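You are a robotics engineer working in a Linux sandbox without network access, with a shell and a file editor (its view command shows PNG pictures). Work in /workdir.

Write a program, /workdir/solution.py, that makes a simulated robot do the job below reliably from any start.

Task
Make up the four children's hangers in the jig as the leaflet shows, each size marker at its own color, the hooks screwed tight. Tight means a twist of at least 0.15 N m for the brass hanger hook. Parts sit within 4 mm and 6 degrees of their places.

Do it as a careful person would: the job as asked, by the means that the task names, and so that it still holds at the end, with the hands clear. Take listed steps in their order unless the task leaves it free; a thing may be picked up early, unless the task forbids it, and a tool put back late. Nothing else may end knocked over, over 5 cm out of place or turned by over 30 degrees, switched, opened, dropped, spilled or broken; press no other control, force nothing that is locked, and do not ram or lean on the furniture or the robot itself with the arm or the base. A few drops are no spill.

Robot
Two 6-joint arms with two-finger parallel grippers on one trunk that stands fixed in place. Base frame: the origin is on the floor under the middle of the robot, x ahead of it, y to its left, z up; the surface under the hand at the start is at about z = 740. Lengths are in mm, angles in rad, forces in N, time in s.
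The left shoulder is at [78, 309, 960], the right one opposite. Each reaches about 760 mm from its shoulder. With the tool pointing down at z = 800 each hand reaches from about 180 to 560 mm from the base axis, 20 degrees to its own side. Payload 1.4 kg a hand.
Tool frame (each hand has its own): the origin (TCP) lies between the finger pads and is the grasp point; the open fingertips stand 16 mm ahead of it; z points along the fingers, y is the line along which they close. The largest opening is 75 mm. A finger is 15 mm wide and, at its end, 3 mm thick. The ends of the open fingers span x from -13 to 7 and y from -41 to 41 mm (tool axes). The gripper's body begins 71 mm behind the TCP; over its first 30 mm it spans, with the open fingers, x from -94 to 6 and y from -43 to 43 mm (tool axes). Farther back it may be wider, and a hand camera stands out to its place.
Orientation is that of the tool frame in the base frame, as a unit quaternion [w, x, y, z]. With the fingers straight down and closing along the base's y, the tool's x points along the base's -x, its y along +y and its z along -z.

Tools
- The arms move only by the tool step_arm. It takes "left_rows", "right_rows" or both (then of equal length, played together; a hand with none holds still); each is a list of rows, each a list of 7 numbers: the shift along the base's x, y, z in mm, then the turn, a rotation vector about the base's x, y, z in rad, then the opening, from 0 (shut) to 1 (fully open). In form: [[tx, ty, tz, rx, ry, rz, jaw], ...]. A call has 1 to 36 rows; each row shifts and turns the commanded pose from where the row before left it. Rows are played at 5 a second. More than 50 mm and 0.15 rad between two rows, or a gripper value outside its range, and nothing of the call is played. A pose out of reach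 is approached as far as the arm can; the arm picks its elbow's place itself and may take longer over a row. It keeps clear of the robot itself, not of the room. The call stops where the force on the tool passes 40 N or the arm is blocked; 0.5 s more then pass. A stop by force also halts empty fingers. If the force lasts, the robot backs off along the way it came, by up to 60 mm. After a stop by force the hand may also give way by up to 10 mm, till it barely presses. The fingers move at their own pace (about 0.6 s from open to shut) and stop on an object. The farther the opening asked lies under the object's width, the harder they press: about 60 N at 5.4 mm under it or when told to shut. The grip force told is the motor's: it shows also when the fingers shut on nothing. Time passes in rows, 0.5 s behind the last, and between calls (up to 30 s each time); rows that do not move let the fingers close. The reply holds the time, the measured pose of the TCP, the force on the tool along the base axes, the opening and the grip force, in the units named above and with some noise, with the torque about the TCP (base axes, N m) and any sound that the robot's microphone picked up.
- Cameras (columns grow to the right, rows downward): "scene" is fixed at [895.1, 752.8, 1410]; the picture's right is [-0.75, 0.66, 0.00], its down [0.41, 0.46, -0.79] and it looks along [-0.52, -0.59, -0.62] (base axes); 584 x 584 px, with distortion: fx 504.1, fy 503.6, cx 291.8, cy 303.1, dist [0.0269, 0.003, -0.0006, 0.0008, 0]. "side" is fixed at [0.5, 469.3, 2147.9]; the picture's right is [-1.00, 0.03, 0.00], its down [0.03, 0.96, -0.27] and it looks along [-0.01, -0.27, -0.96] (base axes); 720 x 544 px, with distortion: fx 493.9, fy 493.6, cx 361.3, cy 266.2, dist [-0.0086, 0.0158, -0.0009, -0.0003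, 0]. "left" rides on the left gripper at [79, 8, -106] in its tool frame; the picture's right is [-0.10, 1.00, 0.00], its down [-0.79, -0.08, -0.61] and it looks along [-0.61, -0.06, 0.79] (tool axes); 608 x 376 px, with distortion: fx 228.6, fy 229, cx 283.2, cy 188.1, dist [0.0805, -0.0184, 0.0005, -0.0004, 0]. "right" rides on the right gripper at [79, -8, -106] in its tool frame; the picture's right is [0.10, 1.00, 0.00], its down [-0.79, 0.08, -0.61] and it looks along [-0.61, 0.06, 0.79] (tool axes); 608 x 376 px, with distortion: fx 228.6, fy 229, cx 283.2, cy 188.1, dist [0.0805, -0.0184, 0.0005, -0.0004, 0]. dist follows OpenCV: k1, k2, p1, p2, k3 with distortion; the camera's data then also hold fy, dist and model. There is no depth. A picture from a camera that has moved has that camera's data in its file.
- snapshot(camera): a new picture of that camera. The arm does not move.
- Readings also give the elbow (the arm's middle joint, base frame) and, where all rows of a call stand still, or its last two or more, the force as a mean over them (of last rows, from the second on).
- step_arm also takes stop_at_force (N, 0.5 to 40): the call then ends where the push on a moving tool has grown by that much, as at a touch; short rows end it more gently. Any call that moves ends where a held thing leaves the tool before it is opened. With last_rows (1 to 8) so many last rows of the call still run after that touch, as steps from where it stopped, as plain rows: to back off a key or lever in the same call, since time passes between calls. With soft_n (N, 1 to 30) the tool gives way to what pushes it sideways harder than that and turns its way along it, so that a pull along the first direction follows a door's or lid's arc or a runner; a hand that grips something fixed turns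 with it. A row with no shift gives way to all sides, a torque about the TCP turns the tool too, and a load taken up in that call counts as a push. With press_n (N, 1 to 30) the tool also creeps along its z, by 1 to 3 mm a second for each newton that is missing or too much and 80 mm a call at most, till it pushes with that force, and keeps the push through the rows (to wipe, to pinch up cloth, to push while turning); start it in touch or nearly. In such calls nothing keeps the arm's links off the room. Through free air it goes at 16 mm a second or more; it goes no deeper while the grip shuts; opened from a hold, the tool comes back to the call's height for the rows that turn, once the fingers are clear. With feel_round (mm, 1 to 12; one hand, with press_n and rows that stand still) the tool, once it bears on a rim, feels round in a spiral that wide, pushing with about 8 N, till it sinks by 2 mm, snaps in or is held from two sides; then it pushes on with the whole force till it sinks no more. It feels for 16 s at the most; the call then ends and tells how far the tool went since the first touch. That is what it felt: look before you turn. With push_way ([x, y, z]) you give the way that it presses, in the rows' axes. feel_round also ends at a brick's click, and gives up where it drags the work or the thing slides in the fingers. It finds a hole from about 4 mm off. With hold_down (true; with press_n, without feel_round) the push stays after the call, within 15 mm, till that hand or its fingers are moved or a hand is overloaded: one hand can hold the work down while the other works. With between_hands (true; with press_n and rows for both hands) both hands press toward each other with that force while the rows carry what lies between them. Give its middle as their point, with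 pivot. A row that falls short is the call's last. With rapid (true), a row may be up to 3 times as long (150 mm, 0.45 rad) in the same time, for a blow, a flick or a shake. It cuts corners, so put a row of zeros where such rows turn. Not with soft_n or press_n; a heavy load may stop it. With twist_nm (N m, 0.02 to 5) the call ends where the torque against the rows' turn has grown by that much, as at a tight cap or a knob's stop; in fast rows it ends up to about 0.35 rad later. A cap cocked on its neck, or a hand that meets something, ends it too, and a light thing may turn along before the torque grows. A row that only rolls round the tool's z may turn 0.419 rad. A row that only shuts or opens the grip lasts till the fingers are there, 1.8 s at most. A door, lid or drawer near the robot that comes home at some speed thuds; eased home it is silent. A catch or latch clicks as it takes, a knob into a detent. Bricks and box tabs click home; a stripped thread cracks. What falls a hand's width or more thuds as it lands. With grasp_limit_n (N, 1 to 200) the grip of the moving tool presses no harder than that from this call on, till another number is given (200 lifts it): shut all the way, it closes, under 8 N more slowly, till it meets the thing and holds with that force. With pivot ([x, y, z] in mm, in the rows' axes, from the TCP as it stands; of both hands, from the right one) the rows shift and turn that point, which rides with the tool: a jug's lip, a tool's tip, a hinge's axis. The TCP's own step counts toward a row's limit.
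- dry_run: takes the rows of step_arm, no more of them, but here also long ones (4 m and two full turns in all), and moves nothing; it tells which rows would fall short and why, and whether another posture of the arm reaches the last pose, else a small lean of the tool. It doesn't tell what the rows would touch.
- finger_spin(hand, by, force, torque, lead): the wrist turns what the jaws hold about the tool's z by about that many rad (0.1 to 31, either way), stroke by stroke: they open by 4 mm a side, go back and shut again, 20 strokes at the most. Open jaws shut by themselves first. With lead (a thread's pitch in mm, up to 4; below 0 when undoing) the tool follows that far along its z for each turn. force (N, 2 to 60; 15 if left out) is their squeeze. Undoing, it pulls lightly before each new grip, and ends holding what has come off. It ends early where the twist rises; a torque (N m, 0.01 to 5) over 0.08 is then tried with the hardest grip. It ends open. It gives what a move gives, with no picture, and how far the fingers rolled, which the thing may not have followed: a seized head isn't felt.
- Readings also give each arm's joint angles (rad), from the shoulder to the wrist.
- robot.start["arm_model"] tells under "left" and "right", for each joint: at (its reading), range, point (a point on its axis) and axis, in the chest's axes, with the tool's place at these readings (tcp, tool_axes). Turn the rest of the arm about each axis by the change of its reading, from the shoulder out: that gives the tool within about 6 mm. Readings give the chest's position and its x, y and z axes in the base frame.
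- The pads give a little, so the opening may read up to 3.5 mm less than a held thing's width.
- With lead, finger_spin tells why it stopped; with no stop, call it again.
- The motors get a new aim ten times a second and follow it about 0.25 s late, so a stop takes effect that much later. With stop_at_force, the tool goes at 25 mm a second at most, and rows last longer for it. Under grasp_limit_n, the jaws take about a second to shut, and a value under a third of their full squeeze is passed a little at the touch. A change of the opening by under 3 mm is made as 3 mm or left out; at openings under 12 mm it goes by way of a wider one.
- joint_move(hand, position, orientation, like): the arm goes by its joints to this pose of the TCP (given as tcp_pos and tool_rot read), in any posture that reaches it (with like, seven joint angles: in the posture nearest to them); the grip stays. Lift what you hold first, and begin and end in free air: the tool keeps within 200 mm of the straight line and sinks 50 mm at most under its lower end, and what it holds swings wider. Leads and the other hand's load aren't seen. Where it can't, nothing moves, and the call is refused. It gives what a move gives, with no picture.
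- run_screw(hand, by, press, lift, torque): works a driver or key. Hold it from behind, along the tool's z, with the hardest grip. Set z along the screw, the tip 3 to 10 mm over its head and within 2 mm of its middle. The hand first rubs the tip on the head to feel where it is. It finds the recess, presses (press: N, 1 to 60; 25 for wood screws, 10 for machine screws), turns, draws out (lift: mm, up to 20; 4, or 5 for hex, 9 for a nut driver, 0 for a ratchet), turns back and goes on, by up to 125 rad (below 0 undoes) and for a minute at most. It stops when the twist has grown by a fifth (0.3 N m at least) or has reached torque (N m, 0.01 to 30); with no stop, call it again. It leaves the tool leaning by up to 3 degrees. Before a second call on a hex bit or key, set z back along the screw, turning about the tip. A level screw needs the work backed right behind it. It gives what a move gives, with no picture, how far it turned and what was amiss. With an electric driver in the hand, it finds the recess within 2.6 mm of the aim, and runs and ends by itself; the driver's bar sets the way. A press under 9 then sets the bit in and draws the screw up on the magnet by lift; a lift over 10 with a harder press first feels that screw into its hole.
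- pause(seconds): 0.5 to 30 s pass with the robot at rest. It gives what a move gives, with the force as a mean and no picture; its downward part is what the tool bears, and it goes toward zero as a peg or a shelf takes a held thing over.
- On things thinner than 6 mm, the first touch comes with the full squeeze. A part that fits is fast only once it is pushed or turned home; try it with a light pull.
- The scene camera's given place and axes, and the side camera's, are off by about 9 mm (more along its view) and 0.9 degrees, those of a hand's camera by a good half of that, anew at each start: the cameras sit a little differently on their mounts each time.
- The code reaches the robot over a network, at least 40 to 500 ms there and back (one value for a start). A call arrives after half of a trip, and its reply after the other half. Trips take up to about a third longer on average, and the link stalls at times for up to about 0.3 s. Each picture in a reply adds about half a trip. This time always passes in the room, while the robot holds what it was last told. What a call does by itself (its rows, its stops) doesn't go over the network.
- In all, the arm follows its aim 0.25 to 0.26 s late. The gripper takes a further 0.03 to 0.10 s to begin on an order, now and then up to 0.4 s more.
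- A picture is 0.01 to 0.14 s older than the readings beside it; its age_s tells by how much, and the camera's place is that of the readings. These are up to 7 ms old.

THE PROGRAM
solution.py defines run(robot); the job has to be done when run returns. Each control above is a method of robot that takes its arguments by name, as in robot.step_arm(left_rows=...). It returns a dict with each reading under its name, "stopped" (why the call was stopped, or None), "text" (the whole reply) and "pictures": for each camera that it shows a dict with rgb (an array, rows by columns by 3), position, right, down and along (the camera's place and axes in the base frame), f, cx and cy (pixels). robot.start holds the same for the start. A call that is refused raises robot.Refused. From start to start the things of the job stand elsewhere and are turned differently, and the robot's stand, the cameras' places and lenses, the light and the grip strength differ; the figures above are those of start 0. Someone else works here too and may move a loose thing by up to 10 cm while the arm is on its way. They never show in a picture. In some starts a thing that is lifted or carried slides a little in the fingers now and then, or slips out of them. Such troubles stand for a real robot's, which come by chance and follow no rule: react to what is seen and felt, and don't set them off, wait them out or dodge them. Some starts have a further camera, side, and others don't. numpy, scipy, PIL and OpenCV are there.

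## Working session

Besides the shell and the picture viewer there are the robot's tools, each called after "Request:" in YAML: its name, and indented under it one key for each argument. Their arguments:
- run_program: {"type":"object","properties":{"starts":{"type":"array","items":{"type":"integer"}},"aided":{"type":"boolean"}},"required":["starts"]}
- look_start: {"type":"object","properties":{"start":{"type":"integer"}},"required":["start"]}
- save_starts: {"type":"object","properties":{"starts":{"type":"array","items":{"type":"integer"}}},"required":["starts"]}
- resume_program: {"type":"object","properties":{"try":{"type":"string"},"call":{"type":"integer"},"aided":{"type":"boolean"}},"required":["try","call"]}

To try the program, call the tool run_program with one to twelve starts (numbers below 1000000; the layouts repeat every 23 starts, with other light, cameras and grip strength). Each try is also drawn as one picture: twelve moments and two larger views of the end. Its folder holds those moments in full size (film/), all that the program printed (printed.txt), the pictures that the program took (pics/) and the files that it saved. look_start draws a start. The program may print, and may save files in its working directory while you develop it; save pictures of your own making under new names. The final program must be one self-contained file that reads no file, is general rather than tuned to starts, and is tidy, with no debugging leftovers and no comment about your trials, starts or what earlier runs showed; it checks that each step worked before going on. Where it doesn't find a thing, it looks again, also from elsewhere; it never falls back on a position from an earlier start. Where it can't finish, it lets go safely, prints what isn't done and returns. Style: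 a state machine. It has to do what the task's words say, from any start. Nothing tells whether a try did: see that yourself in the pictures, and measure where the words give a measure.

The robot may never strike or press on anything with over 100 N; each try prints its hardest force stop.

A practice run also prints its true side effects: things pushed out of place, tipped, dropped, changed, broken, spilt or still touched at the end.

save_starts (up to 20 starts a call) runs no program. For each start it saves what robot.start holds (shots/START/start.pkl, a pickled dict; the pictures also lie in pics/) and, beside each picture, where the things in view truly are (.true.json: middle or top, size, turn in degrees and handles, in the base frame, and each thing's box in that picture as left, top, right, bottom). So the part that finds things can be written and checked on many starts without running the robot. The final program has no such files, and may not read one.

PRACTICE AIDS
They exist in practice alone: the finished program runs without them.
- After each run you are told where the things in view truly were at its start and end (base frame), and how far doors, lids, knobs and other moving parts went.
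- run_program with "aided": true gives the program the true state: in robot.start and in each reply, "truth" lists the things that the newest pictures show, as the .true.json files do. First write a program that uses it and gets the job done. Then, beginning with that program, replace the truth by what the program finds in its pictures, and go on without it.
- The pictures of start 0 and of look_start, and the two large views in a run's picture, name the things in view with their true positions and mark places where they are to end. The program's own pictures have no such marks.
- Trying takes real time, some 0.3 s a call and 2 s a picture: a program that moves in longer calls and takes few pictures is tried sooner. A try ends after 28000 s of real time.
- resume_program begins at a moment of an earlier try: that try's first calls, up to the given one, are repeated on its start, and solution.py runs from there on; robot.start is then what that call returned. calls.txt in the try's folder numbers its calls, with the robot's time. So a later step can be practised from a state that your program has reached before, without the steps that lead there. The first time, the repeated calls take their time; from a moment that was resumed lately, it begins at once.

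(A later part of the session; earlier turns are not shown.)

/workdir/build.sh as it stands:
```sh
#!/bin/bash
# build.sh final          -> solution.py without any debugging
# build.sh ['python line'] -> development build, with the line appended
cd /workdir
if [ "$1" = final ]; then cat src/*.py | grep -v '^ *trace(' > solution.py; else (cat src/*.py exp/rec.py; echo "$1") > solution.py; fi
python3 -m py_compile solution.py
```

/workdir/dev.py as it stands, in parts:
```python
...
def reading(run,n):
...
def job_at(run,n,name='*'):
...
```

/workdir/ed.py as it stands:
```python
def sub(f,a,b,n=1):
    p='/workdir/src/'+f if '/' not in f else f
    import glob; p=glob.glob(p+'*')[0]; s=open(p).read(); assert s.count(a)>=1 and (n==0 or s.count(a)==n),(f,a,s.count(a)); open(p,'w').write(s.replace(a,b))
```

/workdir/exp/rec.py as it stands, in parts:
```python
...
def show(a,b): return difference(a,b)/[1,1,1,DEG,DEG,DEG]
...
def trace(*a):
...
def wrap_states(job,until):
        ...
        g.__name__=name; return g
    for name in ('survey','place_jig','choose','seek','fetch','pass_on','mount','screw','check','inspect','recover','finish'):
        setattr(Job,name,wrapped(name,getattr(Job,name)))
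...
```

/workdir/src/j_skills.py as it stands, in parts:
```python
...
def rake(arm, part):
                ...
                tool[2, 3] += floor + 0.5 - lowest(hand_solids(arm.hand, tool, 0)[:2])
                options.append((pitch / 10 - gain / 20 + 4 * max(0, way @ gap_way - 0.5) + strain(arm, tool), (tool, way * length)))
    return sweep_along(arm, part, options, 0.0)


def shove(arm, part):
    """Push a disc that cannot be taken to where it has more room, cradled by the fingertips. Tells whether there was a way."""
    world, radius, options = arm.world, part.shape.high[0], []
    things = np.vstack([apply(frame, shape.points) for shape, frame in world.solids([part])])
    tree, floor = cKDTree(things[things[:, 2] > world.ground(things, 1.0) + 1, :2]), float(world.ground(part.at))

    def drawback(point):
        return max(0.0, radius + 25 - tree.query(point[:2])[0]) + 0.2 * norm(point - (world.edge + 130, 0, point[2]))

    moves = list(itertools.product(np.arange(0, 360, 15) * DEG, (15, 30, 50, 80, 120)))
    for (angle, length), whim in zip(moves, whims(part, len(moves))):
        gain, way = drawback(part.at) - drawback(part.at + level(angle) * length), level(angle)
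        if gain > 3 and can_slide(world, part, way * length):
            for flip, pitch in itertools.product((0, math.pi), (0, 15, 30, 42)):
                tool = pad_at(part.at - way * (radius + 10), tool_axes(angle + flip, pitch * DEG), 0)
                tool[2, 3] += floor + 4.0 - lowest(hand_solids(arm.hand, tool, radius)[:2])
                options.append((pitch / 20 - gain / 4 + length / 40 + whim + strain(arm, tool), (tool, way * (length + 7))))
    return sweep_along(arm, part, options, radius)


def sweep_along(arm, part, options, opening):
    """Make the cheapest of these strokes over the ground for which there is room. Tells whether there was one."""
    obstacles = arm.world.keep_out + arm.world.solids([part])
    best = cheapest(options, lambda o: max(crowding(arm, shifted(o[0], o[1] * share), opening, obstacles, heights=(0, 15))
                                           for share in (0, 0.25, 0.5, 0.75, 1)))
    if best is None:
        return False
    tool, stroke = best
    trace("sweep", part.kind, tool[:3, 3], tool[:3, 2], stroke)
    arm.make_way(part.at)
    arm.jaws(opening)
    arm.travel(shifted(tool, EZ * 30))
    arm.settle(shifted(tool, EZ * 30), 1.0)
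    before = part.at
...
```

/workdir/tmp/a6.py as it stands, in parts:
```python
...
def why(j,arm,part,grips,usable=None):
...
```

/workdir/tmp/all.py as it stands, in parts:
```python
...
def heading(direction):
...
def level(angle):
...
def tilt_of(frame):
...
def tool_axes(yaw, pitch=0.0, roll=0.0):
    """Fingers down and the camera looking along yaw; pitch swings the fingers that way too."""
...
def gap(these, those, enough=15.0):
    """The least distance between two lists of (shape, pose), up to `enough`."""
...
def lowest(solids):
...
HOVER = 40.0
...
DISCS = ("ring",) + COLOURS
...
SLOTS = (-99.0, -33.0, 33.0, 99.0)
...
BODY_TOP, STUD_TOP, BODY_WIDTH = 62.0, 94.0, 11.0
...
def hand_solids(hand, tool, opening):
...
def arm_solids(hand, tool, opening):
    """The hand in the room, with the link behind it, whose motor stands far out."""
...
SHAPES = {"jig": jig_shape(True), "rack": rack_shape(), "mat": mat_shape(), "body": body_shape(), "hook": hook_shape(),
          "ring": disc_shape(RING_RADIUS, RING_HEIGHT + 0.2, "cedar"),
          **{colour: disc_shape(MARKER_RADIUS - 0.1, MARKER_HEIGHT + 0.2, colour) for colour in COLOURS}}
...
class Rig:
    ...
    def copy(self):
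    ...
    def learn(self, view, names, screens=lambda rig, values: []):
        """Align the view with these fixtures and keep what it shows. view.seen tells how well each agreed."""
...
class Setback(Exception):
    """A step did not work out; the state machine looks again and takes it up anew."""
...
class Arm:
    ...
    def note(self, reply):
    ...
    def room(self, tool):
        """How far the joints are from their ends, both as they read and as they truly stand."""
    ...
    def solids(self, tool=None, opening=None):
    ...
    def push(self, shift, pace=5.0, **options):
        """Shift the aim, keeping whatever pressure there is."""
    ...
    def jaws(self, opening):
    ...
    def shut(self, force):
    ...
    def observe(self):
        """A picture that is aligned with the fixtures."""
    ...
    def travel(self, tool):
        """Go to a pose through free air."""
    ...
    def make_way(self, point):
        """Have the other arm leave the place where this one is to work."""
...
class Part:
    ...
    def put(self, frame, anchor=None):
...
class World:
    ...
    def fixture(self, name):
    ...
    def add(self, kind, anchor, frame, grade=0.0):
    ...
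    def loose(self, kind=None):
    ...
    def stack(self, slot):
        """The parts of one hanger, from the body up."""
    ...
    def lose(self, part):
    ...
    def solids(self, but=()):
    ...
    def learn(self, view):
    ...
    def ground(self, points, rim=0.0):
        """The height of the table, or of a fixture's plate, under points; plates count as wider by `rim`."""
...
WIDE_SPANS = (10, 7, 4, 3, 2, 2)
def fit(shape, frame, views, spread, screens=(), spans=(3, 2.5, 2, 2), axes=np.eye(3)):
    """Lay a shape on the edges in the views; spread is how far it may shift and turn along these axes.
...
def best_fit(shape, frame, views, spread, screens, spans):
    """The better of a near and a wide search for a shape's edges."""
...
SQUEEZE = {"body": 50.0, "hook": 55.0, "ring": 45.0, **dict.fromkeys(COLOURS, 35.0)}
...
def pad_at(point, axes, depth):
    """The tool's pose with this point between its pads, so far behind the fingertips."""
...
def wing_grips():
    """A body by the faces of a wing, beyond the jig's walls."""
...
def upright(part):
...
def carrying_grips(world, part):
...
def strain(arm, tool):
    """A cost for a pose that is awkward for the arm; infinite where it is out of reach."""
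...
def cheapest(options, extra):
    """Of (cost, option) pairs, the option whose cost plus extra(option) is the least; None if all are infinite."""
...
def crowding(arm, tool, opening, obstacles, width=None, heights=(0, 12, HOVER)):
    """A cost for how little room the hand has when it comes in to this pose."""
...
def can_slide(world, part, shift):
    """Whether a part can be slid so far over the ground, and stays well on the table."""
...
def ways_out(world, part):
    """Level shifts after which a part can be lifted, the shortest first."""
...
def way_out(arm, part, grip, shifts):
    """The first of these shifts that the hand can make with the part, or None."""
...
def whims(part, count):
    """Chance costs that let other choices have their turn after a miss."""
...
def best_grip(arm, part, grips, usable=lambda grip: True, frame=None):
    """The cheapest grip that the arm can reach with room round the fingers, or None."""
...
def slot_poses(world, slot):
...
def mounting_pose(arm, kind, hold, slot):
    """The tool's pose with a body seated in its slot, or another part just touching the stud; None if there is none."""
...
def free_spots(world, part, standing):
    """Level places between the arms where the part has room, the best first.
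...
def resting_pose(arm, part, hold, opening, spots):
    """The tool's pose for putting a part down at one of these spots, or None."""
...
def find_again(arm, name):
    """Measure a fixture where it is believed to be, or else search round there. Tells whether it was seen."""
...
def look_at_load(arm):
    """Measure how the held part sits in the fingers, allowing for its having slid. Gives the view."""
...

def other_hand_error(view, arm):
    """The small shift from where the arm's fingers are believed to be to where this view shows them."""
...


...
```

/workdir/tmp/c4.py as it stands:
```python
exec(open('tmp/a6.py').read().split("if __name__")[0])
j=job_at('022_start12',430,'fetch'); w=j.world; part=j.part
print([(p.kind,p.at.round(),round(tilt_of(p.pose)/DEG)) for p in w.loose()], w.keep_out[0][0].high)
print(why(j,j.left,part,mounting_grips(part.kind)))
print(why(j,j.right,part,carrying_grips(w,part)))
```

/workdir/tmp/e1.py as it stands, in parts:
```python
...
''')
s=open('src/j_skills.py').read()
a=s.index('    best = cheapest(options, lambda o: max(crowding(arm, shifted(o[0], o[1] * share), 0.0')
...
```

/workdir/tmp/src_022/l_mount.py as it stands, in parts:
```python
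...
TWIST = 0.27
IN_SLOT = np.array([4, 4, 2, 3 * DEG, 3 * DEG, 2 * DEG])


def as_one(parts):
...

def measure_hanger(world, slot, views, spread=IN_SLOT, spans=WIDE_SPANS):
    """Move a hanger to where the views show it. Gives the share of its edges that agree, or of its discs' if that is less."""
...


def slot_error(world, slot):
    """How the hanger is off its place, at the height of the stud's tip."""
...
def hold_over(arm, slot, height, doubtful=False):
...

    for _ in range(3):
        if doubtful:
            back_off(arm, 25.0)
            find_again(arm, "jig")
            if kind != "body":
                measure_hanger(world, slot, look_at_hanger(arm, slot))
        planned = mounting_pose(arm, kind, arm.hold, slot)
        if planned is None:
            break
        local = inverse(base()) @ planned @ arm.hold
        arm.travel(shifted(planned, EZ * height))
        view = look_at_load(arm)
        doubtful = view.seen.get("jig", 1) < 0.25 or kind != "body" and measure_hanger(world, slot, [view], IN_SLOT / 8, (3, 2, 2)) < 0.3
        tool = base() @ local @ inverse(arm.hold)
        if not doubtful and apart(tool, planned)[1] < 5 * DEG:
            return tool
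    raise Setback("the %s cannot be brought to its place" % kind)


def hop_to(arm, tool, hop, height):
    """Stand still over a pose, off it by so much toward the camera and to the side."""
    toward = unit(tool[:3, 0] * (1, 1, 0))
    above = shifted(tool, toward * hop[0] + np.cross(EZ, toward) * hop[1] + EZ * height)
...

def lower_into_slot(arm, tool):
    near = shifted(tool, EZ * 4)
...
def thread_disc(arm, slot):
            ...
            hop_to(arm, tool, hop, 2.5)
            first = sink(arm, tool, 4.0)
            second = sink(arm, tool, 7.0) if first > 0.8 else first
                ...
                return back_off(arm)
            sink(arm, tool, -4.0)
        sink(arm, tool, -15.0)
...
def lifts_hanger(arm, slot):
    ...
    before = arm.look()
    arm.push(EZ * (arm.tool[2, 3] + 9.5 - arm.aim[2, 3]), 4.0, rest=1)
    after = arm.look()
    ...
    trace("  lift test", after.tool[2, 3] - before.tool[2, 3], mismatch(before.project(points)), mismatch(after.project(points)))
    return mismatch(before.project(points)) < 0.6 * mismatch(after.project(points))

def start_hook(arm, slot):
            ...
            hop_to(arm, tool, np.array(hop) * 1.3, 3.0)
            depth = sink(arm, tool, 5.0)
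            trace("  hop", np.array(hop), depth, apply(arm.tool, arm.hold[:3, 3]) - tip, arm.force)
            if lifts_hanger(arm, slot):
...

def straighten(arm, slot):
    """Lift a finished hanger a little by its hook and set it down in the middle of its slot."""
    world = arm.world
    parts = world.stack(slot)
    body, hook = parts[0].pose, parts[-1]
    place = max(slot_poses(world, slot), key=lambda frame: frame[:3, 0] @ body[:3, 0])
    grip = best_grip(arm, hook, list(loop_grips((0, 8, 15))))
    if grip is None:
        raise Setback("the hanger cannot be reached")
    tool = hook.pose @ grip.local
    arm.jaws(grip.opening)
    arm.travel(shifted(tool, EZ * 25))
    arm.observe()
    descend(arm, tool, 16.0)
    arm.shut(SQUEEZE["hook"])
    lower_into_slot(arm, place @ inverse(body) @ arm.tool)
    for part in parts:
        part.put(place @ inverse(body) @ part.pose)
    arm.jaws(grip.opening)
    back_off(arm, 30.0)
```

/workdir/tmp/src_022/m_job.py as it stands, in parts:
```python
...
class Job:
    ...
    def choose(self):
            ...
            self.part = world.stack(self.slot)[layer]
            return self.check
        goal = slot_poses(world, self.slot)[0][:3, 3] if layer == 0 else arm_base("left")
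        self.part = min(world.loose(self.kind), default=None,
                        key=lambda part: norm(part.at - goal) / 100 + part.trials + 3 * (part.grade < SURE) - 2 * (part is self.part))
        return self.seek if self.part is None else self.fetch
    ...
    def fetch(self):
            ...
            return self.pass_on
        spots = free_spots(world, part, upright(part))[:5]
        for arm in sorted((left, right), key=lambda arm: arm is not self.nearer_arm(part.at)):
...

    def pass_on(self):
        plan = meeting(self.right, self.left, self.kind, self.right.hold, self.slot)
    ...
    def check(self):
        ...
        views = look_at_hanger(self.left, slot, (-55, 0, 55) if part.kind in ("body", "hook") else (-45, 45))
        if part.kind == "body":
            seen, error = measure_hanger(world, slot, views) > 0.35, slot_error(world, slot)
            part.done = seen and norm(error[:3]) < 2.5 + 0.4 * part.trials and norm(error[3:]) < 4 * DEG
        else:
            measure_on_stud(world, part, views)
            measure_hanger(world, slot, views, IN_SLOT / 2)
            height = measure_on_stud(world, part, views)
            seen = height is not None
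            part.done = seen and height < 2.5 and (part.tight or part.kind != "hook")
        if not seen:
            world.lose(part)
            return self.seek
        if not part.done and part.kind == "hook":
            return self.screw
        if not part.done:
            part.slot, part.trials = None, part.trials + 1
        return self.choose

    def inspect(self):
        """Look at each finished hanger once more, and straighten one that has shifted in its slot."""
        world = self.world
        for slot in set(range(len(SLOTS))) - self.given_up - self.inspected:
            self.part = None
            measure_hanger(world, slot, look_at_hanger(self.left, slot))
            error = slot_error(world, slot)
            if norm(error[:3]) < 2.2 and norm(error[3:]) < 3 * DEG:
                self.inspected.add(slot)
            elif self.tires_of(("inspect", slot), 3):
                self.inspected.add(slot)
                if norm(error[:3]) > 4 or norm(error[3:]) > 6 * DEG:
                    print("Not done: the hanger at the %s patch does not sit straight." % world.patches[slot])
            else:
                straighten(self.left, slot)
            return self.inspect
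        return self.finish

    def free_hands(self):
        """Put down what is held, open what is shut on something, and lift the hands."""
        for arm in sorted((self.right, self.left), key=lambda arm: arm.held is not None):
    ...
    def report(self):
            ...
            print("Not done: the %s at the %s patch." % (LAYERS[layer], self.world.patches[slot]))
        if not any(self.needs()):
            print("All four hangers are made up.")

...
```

```bash
cd /workdir; cat > tmp/e2.py <<'E'
from ed import sub
s=open('src/l_mount.py').read()
def between(s,a,b,new):
    i=s.index(a); j=s.index(b,i) if b else len(s); return s[:i]+new+s[j:]
s=between(s,'def measure_hanger','def slot_error','''def measure_hanger(world, slot, views, spread=IN_SLOT, spans=WIDE_SPANS[-3:]):
    """Move a hanger to where the views show it. Gives the share of its edges that agree."""
    parts, screens = world.stack(slot), world.solids(world.stack(slot))
    shape, before = as_one(parts)
    frame, agreed = best_fit(shape, before, views, spread, screens, spans)
    if agreed < 0.55 and len(views) > 1:
        starts = [nudge(before, np.r_[along, 0, 0, 0, rock * DEG, 0]) for along in (-24, -12, 0, 12, 24) for rock in (-8, 0, 8)]
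        rocked = max((best_fit(shape, start, views, ROCKED, screens, spans) for start in starts), key=lambda result: result[1])
        frame, agreed = rocked if rocked[1] > agreed + 0.15 else (frame, agreed)
    if agreed > 0.35:
        for part in parts:
            part.put(frame @ inverse(before) @ part.pose)
    trace("  hanger", slot, agreed, "moved", apply(frame, EZ * STUD_TOP) - apply(before, EZ * STUD_TOP), "off", slot_error(world, slot) / [1, 1, 1, DEG, DEG, DEG])
    return agreed


def confirms_hanger(world, slot, view):
    """Whether a close view shows the hanger, and the discs on it, where they are believed to be."""
    parts, screens = world.stack(slot), world.solids(world.stack(slot))
    shape, before = as_one(parts)
    frame, agreed = fit(shape, before, [view], IN_SLOT / 8, screens, (3, 2, 2))
    for part in parts if (agreed or 0) > 0.35 else []:
        part.put(frame @ inverse(before) @ part.pose)
    on_top = fit(*as_one(parts[1:3]), [view], IN_SLOT / 8, screens, (2, 2))[1] if parts[1:] else None
    trace("  close", slot, agreed, on_top)
    return (agreed or 0) > 0.3 and (on_top is None or on_top > 0.3)


def is_askew(world, slot, length, angle):
    error = slot_error(world, slot)
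    return norm(error[:3]) > length or norm(error[3:]) > angle * DEG


''')
s=s.replace('''IN_SLOT = np.array([4, 4, 2, 3 * DEG, 3 * DEG, 2 * DEG])
''','''IN_SLOT = np.array([4, 4, 2, 3 * DEG, 3 * DEG, 2 * DEG])
ROCKED = np.array([8, 8, 4, 5 * DEG, 5 * DEG, 2 * DEG])
''')
s=s.replace('''def measure_hanger(world, slot, views, spread=IN_SLOT, spans=WIDE_SPANS[-3:]):''','''def measure_hanger(world, slot, views, spread=IN_SLOT):''')
s=s.replace('best_fit(shape, before, views, spread, screens, spans)','best_fit(shape, before, views, spread, screens, (3, 2, 2))').replace('best_fit(shape, start, views, ROCKED, screens, spans) for','best_fit(shape, start, views, ROCKED, screens, (3, 2, 2)) for')
s=between(s,'    for _ in range(3):\n        if doubtful','def hop_to','''    for _ in range(3):
        if doubtful:
            back_off(arm, 25.0)
            find_again(arm, "jig")
            if kind != "body" and (measure_hanger(world, slot, look_at_hanger(arm, slot)) < 0.35 or is_askew(world, slot, 8.0, 5.0)):
                break
        planned = mounting_pose(arm, kind, arm.hold, slot)
        if planned is None:
            break
        local = inverse(base()) @ planned @ arm.hold
        arm.travel(shifted(planned, EZ * height))
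        view = look_at_load(arm)
        doubtful = view.seen.get("jig", 1) < 0.25 if kind == "body" else not confirms_hanger(world, slot, view)
        tool = base() @ local @ inverse(arm.hold)
        if not doubtful and apart(tool, planned)[1] < 5 * DEG:
            return tool
    for part in world.stack(slot):
        part.done = False
    raise Setback("the %s cannot be brought to its place" % kind)


''')
s=s.replace('''def lower_into_slot(arm, tool):''','''def feel_down(arm, tool, depths):
    """Sink to these depths under a pose, one by one, until something bears the hand. Gives how far it has got."""
    idle = arm.force[2]
    for depth in depths:
        reached = sink(arm, tool, depth)
        trace("   feel", depth, reached, arm.force[2] - idle)
        if depth - reached > min(4.5, 0.8 * depth) or arm.force[2] - idle > 5.0:
            break
    return reached


def lower_into_slot(arm, tool):''')
s=between(s,'''            first = sink(arm, tool, 4.0)''','''            sink(arm, tool, -4.0)''','''            depth = feel_down(arm, tool, (4.0, 7.0, 11.0, 16.0, STUD_TOP + SHAPES[kind].high[2] - SEATS[kind] - 0.5))
            trace("  hop", np.array(hop), depth, arm.tool[:2, 3] - tool[:2, 3], arm.force)
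            if depth > 12.0:
                let_go(arm, "jig", slot, 12.0)
                return back_off(arm)
''')
s=s.replace('''            depth = sink(arm, tool, 5.0)
''','''            depth = feel_down(arm, tool, (5.0, 7.5, 10.0))
''')
s=s.replace('''arm.tool[2, 3] + 9.5 - arm.aim''','''arm.tool[2, 3] + 11.0 - arm.aim''').replace('< 0.6 * mismatch','< 0.85 * mismatch')
s=between(s,'def straighten',None,'''def straighten(arm, slot):
    """Lift a hanger a little by one wing and set it down in the middle of its slot."""
    world = arm.world
    parts = world.stack(slot)
    body = parts[0]
    move = max(slot_poses(world, slot), key=lambda frame: frame[:3, 0] @ body.pose[:3, 0]) @ inverse(body.pose)
    grip = best_grip(arm, body, list(wing_grips()), lambda g: strain(arm, shifted(move @ body.pose @ g.local, EZ * 4)) < np.inf)
    if grip is None:
        raise Setback("the hanger cannot be reached")
    trace("straighten", slot, grip.local[:3, 3], (body.pose @ grip.local)[:3, 2])
    arm.make_way(body.at)
    arm.jaws(grip.opening)
    arm.travel(shifted(body.pose @ grip.local, EZ * HOVER))
    arm.observe()
    descend(arm, body.pose @ grip.local, 25.0)
    arm.shut(SQUEEZE["body"])
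    if abs(arm.opening - grip.width) > 3:
        raise Setback("the fingers missed the hanger")
    arm.push(EZ * 3)
    lower_into_slot(arm, move @ body.pose @ grip.local)
    for part in parts:
        part.put(move @ part.pose)
    arm.jaws(grip.opening)
    back_off(arm)
''')
open('src/l_mount.py','w').write(s)

s=open('src/m_job.py').read()
s=s.replace('''            return self.check
        goal = slot_poses''','''            return self.check
        if layer > 0 and is_askew(world, self.slot, 5.0, 3.5) and not self.tires_of(("askew", self.slot), 3):
            return self.align
        goal = slot_poses''')
s=between(s,'''        spots = free_spots(world, part, upright(part))[:5]''','''    def pass_on''','''        if carry(part, self.nearer_arm(part.at)):
            part.trials += self.tires_of(("carry", self.kind, slot), 1)
            return self.choose
        return self.make_room

    def make_room(self):
        """The part cannot be taken where it is: draw it nearer, carry a neighbour off, or shove it clear."""
        part, arm = self.part, self.nearer_arm(self.part.at)
        others = [(gap([other.solid], [part.solid], 45.0), other) for other in self.world.loose() if other is not part and other.kind != "body"]
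        neighbours = [other for room, other in sorted(others, key=lambda pair: pair[0]) if room < 45]
        if part.kind == "hook" and rake(arm, part) or any(carry(other, arm) for other in neighbours):
            return self.choose
        if part.kind in DISCS and any(shove(hand, part) for hand in either_arm(arm)):
            return self.choose
        raise Setback("there is no way to take the %s" % part.kind)

''')
s=between(s,'''        if part.kind == "body":
            seen, error''','''    def free_hands''','''        if part.kind == "body":
            seen = measure_hanger(world, slot, views) > 0.35
            part.done = seen and (len(world.stack(slot)) > 1 or not is_askew(world, slot, 2.5 + 0.4 * part.trials, 4.0))
        else:
            measure_on_stud(world, part, views)
            measure_hanger(world, slot, views, IN_SLOT / 2)
            height = measure_on_stud(world, part, views)
            seen = height is not None
            part.done = seen and height < 2.5 and (part.tight or part.kind != "hook")
        if not seen:
            for gone in world.stack(slot)[world.stack(slot).index(part):]:
                world.lose(gone)
            return self.seek
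        if not part.done and part.kind == "hook":
            return self.screw
        if not part.done:
            part.slot, part.trials = None, part.trials + 1
        return self.choose

    def align(self):
        self.part = None
        straighten(self.left, self.slot)
        measure_hanger(self.world, self.slot, look_at_hanger(self.left, self.slot))
        return self.choose

    def inspect(self):
        """Look at each finished hanger once more, and have one straightened that has shifted in its slot."""
        world = self.world
        for self.slot in set(range(len(SLOTS))) - self.given_up - self.inspected:
            if measure_hanger(world, self.slot, look_at_hanger(self.left, self.slot)) < 0.35:
                world.stack(self.slot)[0].done = False
                return self.choose
            if is_askew(world, self.slot, 2.2, 3.0) and not self.tires_of(("inspect", self.slot), 3):
                return self.align
            self.inspected.add(self.slot)
        return self.finish

''')
s=s.replace('''        if not any(self.needs()):
            print("All four hangers are made up.")''','''        crooked = [slot for slot in self.inspected if is_askew(self.world, slot, 4.0, 6.0)]
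        for slot in crooked:
            print("Not done: the hanger at the %s patch does not sit straight." % self.world.patches[slot])
        if not any(self.needs()) and not crooked:
            print("All four hangers are made up.")''')
open('src/m_job.py','w').write(s)
sub('j_','''def other_hand_error''','''def either_arm(first):
    return sorted(first.world.arms.values(), key=lambda arm: arm is not first)


def carry(part, preferred):
    """Bring a part to a free spot with one arm or the other. Tells whether there was a way."""
    world = preferred.world
    spots = free_spots(world, part, upright(part))[:5]
    for arm in either_arm(preferred):
        grip = best_grip(arm, part, carrying_grips(world, part), lambda g: resting_pose(arm, part, g.hold, g.opening, spots) is not None)
        if grip:
            arm.make_way(spots[0])
            pick(arm, part, grip)
            set_down(arm, grip.firm)
            return True
    return False


def other_hand_error''')
sub('exp/rec.py',"'fetch','pass_on'","'fetch','make_room','align','pass_on'")
E
python3 tmp/e2.py; grep -n "def nudge" -A6 src/a_geom.py; grep -n "def difference" -A5 src/a_geom.py; ./build.sh; cat > tmp/c9.py <<'E'
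exec(open('tmp/a6.py').read().split("if __name__")[0])
# rocked hanger
run='022_start15'; j=job_at(run,425,'check'); w=j.world
vs=[view(run,n) for n in (427,429)]
for v in vs: w.learn(v)
w.parts.remove(w.stack(0)[1])
t=time.time(); measure_hanger(w,0,vs); print(time.time()-t)
for slot in range(4):
    b=w.stack(slot)[0]; g=best_grip(j.left,b,list(wing_grips())); print(slot,g and (g.local[:3,3],(b.pose@g.local)[:3,2]))
# all four finished
j=job_at('022_start4',9999,'finish'); w=j.world
for slot in range(4):
    b=w.stack(slot)[0]; g=best_grip(j.left,b,list(wing_grips())); print(slot,g and (g.local[:3,3],(b.pose@g.local)[:3,2]), why(j,j.left,b,list(wing_grips())))
# under a wing
for run,n in (('022_start14',513),('022_start15',516)):
    j=job_at(run,n+8,'recover' if '14' in run else 'fetch'); w=j.world; p=j.part; j.left.held=None
    t=time.time(); ws=ways_out(w,p); print(p.at,len(ws),ws[:3],time.time()-t)
    g=best_grip(j.left,p,carrying_grips(w,p)); print(g and ((p.pose@g.local)[:3,2],way_out(j.left,p,g,ws)),time.time()-t)
# slid marker
run='022_start1'; j=job_at(run,596,'recover'); j=job_at(run,585,'recover')
for n in (596,599):
    a=j.left; h=a.hold.copy(); v=view(run,n,(a.held.shape,a.hold)); a.look=lambda: v; a.note(reading(run,n))
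    try: look_at_load(a)
    except Setback as e: print(e)
    print(show(h,a.hold)); a.hold=h
E
python3 -c "exec(open('tmp/c9.py').read())"
```

```text
80:def nudge(frame, step):
81-    """The frame shifted (step[:3]) and turned (step[3:]) in its own axes."""
82-    return frame @ pose(step[:3], turn(step[3:]))
83-
84-
85-def difference(a, b):
86-    """The step for which nudge(a, step) is b."""
85:def difference(a, b):
86-    """The step for which nudge(a, step) is b."""
87-    relative = inverse(a) @ b
88-    return np.r_[relative[:3, 3], turn_vector(relative[:3, :3])]
89-
90-
  hanger 0 0.82 moved [29. 12.5 2.5] off [32. 0.3 2.7 -0.1 8.9 0.6]
0.6884269714355469
0 (array([59.5,  0. , 43.5]), array([-0.1, -0.1, -1. ]))
1 (array([59.5,  0. , 43.5]), array([-0., -0., -1.]))
2 (array([59.5,  0. , 43.5]), array([ 0., -0., -1.]))
3 (array([59.5,  0. , 43.5]), array([-0., -0., -1.]))
0 (array([-94.1,   0. ,  30.7]), array([ 0.3, -0.1, -0.9])) {'hover': 1, 'crowd hook': 19, 'crowd hook,jig,pink': 1, 'reach': 32, 'crowd hook,jig': 1, 'ok': 6}
1 (array([-94.1,   0. ,  30.7]), array([ 0.3, -0.1, -0.9])) {'crowd hook': 20, 'crowd hook,jig,yellow': 1, 'reach': 31, 'hover': 1, 'crowd hook,jig': 1, 'ok': 6}
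2 (array([-94.1,   0. ,  30.7]), array([ 0.3, -0.1, -0.9])) {'crowd hook': 20, 'crowd green,hook,jig': 1, 'reach': 31, 'hover': 1, 'crowd hook,jig': 1, 'ok': 6}
3 (array([-94.1,   0. ,  30.7]), array([ 0.3, -0.1, -0.9])) {'hover': 1, 'crowd hook': 19, 'crowd blue,hook,jig': 1, 'reach': 32, 'crowd hook,jig': 1, 'ok': 6}Traceback (most recent call last):
  File "<string>", line 1, in <module>
    exec(open('tmp/c9.py').read())
    ~~~~^^^^^^^^^^^^^^^^^^^^^^^^^^
  File "<string>", line 16, in <module>
  File "/workdir/dev.py", line 29, in job_at
    f=max((f for f in glob.glob(rundir(run)+f'/st/*_{name}.pkl') if int(os.path.basename(f)[:4])<=n),key=lambda f:(os.path.basename(f)[:4],os.path.getmtime(f)))
ValueError: max() iterable argument is empty
```

```bash
cd /workdir; python3 - <<'E'
from ed import sub
sub('l_','np.r_[along, 0, 0, 0, rock * DEG, 0]) for along in (-24, -12, 0, 12, 24) for rock in (-8, 0, 8)]','np.r_[2 * rock, 0, 0, 0, rock * DEG, 0]) for rock in (-12, -8, -4, 4, 8, 12)]')
s=open('tmp/c9.py').read()
s=s.replace("n+8,","n+9,")
a=s.index('for slot in range(4)'); b=s.index('# under a wing'); s=s[:a]+s[b:]
s=s.replace("job_at(run,n+9,'recover' if '14' in run else 'fetch')","job_at(run,n+9,'recover' if '14' in run else 'mount')")
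s+='''
j=job_at('022_start12',430,'fetch'); w=j.world; part=j.part
others = sorted([(gap([o.solid], [part.solid], 45.0), o) for o in w.loose() if o is not part],key=lambda p:p[0])
for r,o in others[:3]:
    sp=free_spots(w,o,upright(o))[:5]
    g=best_grip(j.right,o,carrying_grips(w,o),lambda g: resting_pose(j.right,o,g.hold,g.opening,sp) is not None)
    print(round(r),o.kind,o.at,g and (o.pose@g.local)[:3,2],sp[:2])
'''
open('tmp/c9.py','w').write(s)
E
python3 -c "exec(open('tmp/c9.py').read())"
```

```text
  hanger 0 0.84 moved [29.1 12.5 2.1] off [32. 0.2 2.4 -0.2 8.9 0.5]
0.29881834983825684
[371.5 325.4 753.9] 6 [array([-3.1, 11.6,  0. ]), array([-6.5, 24.1,  0. ]), array([-12.5,  21.7,   0. ])] 0.24554681777954102
None 0.8795046806335449
[490.9 324.6 744.5] 25 [array([ 0., 12.,  0.]), array([-3.1, 11.6,  0. ]), array([-6. , 10.4,  0. ])] 0.24216389656066895
None 1.0947692394256592
  load blue 18.60 ((0.08 [-0.4 -0. -0. -0. 0.1 0. ]) (0.16 [ 0.5 0.1 -3.5 0. -11.4 -0.2])) 10
   merits (0.16 0.02 0.26 -0.00 0.24 0.25 0.58 0.36 0.59 -0.09)
[ 1.6 -1.9 -7.9  0.8 -0.7 -0.1]
  load blue 18.60 ((0.03 [-0.3 -0. -0. -0. 0.1 0. ]) (0.19 [ -0.2 -0. -2.4 0.1 -12. -0.1])) 10
   merits (0.13 0.11 0.17 0.06 0.45 0.24 0.60 0.47 0.60 0.00)
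[ 1.6 -1.8 -8.   0.8 -0.6 -0.1]
19 hook [521.1 -90.3 786.2] [ 0.3 -0.  -1. ] [array([325.,   0., 740.]), array([375.,   0., 748.])]
19 hook [ 519.  -156.2  786.6] [ 0.1 -0.  -1. ] [array([325.,   0., 740.]), array([375.,   0., 748.])]
24 green [ 461.6 -137.5  756.1] [ 0.  0. -1.] [array([325.,   0., 740.]), array([375.,   0., 748.])]
```

```bash
cd /workdir; cat > tmp/c10.py <<'E'
exec(open('tmp/a6.py').read().split("if __name__")[0])
for run,n in (('022_start14',513),('022_start15',516)):
    j=job_at(run,n+9,'recover' if '14' in run else 'mount'); w=j.world; p=j.part; j.left.held=None; arm=j.left
    print('in jig frame',apply(inverse(w.fixture('jig')),p.at),heading(w.fixture('jig')[:3,0])/DEG)
    ws=ways_out(w,p); G=carrying_grips(w,p); print(why(j,arm,p,G)); ob=w.solids([p])
    print([ (inverse(w.fixture('jig'))[:3,:3]@s)[:2].round() for s in ws])
    for g in G:
        T=p.pose@g.local
        if T[2,2]<-.6 and strain(arm,T)<np.inf and crowding(arm,T,g.opening,w.keep_out+ob,g.width)<np.inf:
            T=shifted(T,EZ*2)
            print(T[:3,2],[(round(strain(arm,shifted(T,s)),1),round(crowding(arm,shifted(T,s),g.width,ob),1),round(min(gap(arm_solids('left',shifted(T,s*k),g.width),ob,3) for k in (.25,.5,.75)),1)) for s in ws[-4:]]); break
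    def sweep_along(arm,part,options,opening):
        obstacles = arm.world.keep_out + arm.world.solids([part])
        best = cheapest(options, lambda o: max(crowding(arm, shifted(o[0], o[1] * share), opening, obstacles, heights=(0, 15)) for share in (0, 0.25, 0.5, 0.75, 1)))
        print('shove',len(options),best and (best[0][:3,3],best[0][:3,2],best[1]))
    import dev; dev.sweep_along=sweep_along
    t=time.time(); shove(arm,p); print(time.time()-t)
E
python3 -c "exec(open('tmp/c10.py').read())" | sed 's/np.float64//g;s/array//g'
```

```text
in jig frame [-47.9 -78.   13.9] -88.74785714108229
{'ok': 9, 'crowd body': 14, 'not down': 108, 'ground': 141, 'reach': 192, 'hover': 16}
[([-12.,  -3.]), ([-24.,  -6.]), ([-22., -12.]), ([-18., -17.]), ([-13., -21.]), ([-21., -34.])]
[ 0.6  0.1 -0.8] [((0.4), inf, (-5.0)), ((0.4), inf, (-4.8)), ((0.4), inf, (-5.1)), ((0.5), inf, (-4.9))]
shove 64 None
0.3079802989959717
in jig frame [-49.1 104.2   4.5] -67.94027776748258
{'crowd body': 143, 'ground': 105, 'crowd body,jig': 12, 'ok': 2, 'crowd body,jig,ring': 17, 'crowd body,ring': 8, 'reach': 188, 'crowd body,rack': 5}
[([-11.,   5.]), ([-12.,   1.]), ([-12.,  -2.]), ([-11.,  -5.]), ([-15.,  20.]), ([-20.,  15.]), ([-23.,   9.]), ([-23., -10.]), ([-20., -15.]), ([-6., 40.]), ([-16.,  37.]), ([23., 56.]), ([ 7., 60.]), ([-8., 59.]), ([-23.,  55.]), ([-37.,  47.]), ([55., 23.]), ([47., 37.]), ([36., 48.]), ([32., 79.]), ([10., 84.]), ([-12.,  84.]), ([-33.,  78.]), ([67., 52.]), ([51., 68.])]
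[ 0.  0. -1.] [(inf, inf, (-3.5)), (inf, inf, (-5.0)), (inf, inf, (-3.9)), (inf, inf, 3)]
shove 312 None
1.866401195526123
```

```bash
cd /workdir; python3 - <<'E'
s=open('src/j_skills.py').read()
a=s.index('def shove'); b=s.index('    if best is None:\n        return False\n    tool, stroke = best')
s=s[:a]+'''def shove(arm, part):
    """Push a disc that cannot be taken to where it has more room, best cradled by both fingertips. Tells whether there was a way."""
    world, radius, options = arm.world, part.shape.high[0], []
    things = np.vstack([apply(frame, shape.points) for shape, frame in world.solids([part])])
    tree = cKDTree(things[things[:, 2] > world.ground(things, 1.0) + 1, :2])

    def drawback(point):
        return max(0.0, radius + 25 - tree.query(point[:2])[0]) + 0.1 * norm(point - (world.edge + 130, 0, point[2]))

    moves = list(itertools.product(np.arange(0, 360, 15) * DEG, (15, 30, 50, 80, 120)))
    stances = [(0, radius), (180, radius)] + [(yaw, 0.0) for yaw in range(0, 360, 45)]
    for (angle, length), whim in zip(moves, whims(part, len(moves))):
        gain, way = drawback(part.at) - drawback(part.at + level(angle) * length), level(angle)
        if gain > 3 and can_slide(world, part, way * length):
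            for (yaw, opening), pitch in itertools.product(stances, (0, 15, 30, 42)):
                tool = pad_at(part.at - way * (radius + 8), tool_axes(angle + yaw * DEG, pitch * DEG), 0)
                tool[2, 3] += world.ground(tool[:3, 3], 4.0) + 4.0 - lowest(hand_solids(arm.hand, tool, opening)[:2])
                cost = pitch / 20 - gain / 4 + length / 40 + 3 * (opening == 0) + whim + strain(arm, tool)
                options.append((cost, (tool, opening, way * (length + 7))))
    return sweep_along(arm, part, options)


def sweep_along(arm, part, options):
    """Make the cheapest of these strokes over the ground for which there is room. Tells whether there was one."""
    obstacles = arm.world.keep_out + arm.world.solids([part])

    def extra(option):
        tool, opening, stroke = option
        cost = crowding(arm, tool, opening, obstacles)
        return cost if cost == np.inf else max(cost, *(crowding(arm, shifted(tool, stroke * k / 4), opening, obstacles, heights=(0,)) for k in (1, 2, 3, 4)))

    best = cheapest(options, extra)
'''+s[b:]
s=s.replace('    tool, stroke = best\n','    tool, opening, stroke = best\n').replace('(tool, way * length)))\n    return sweep_along(arm, part, options, 0.0)','(tool, 0.0, way * length)))\n    return sweep_along(arm, part, options)')
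open('src/j_skills.py','w').write(s)
E
cat > tmp/c10.py <<'E'
import dev
from dev import *
class Stop(Exception): pass
def mw(*a): raise Stop
for run,n,st in (('022_start14',522,'recover'),('022_start15',525,'mount'),('022_start1',9999,'fetch'),('022_start15',9999,'fetch')):
    j=job_at(run,n,st); w=j.world; p=j.part; j.left.held=None; arm=j.left; arm.make_way=mw
    print('in jig frame',apply(inverse(w.fixture('jig')),p.at),tilt_of(p.pose)/DEG,heading(w.fixture('jig')[:3,0])/DEG)
    t=time.time()
    try: print(shove(arm,p))
    except Stop: pass
    print(time.time()-t)
E
python3 -c "exec(open('tmp/c10.py').read())"
```

```text
in jig frame [-47.9 -78.   13.9] 38.38091233764018 -88.74785714108229
False
0.7603764533996582
in jig frame [-49.1 104.2   4.5] 0.0 -67.94027776748258
sweep ring [458.5 322.1 775.6] [ 0.4 -0.3 -0.9] [84. 22.5 0. ]
2.0406506061553955
in jig frame [ 57.8 -25.   25.6] 89.97546490714542 -90.36774461698847
False
1.3839805126190186
in jig frame [-9.3 12.6 24.6] 29.03391001812106 -67.82950866622053
False
2.020024299621582
```

```bash
cd /workdir; grep -H "slipped" runs/0{1[5-9],2*}*/trace.txt | cut -c6-140; ls -d runs/0{1[5-9],2*}* | wc -l; ./build.sh "UNTIL=lambda job,name: job.attempts['setbacks']>10 or job.robot.t>5500"
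```

```text
020_start2/trace.txt:1421 SETBACK the hook slipped out of the fingers (free_hands back_off line follow send)
021_start11/trace.txt: 266 SETBACK the body slipped out of the fingers (pick back_off follow send check_load)
021_start3/trace.txt: 185 SETBACK the body slipped out of the fingers (pick back_off follow send check_load)
022_start10/trace.txt: 722 SETBACK the hook slipped out of the fingers (set_down descend settle follow send check_load)
022_start6/trace.txt:1013 SETBACK the hook slipped out of the fingers (set_down descend line follow send check_load)
29
```

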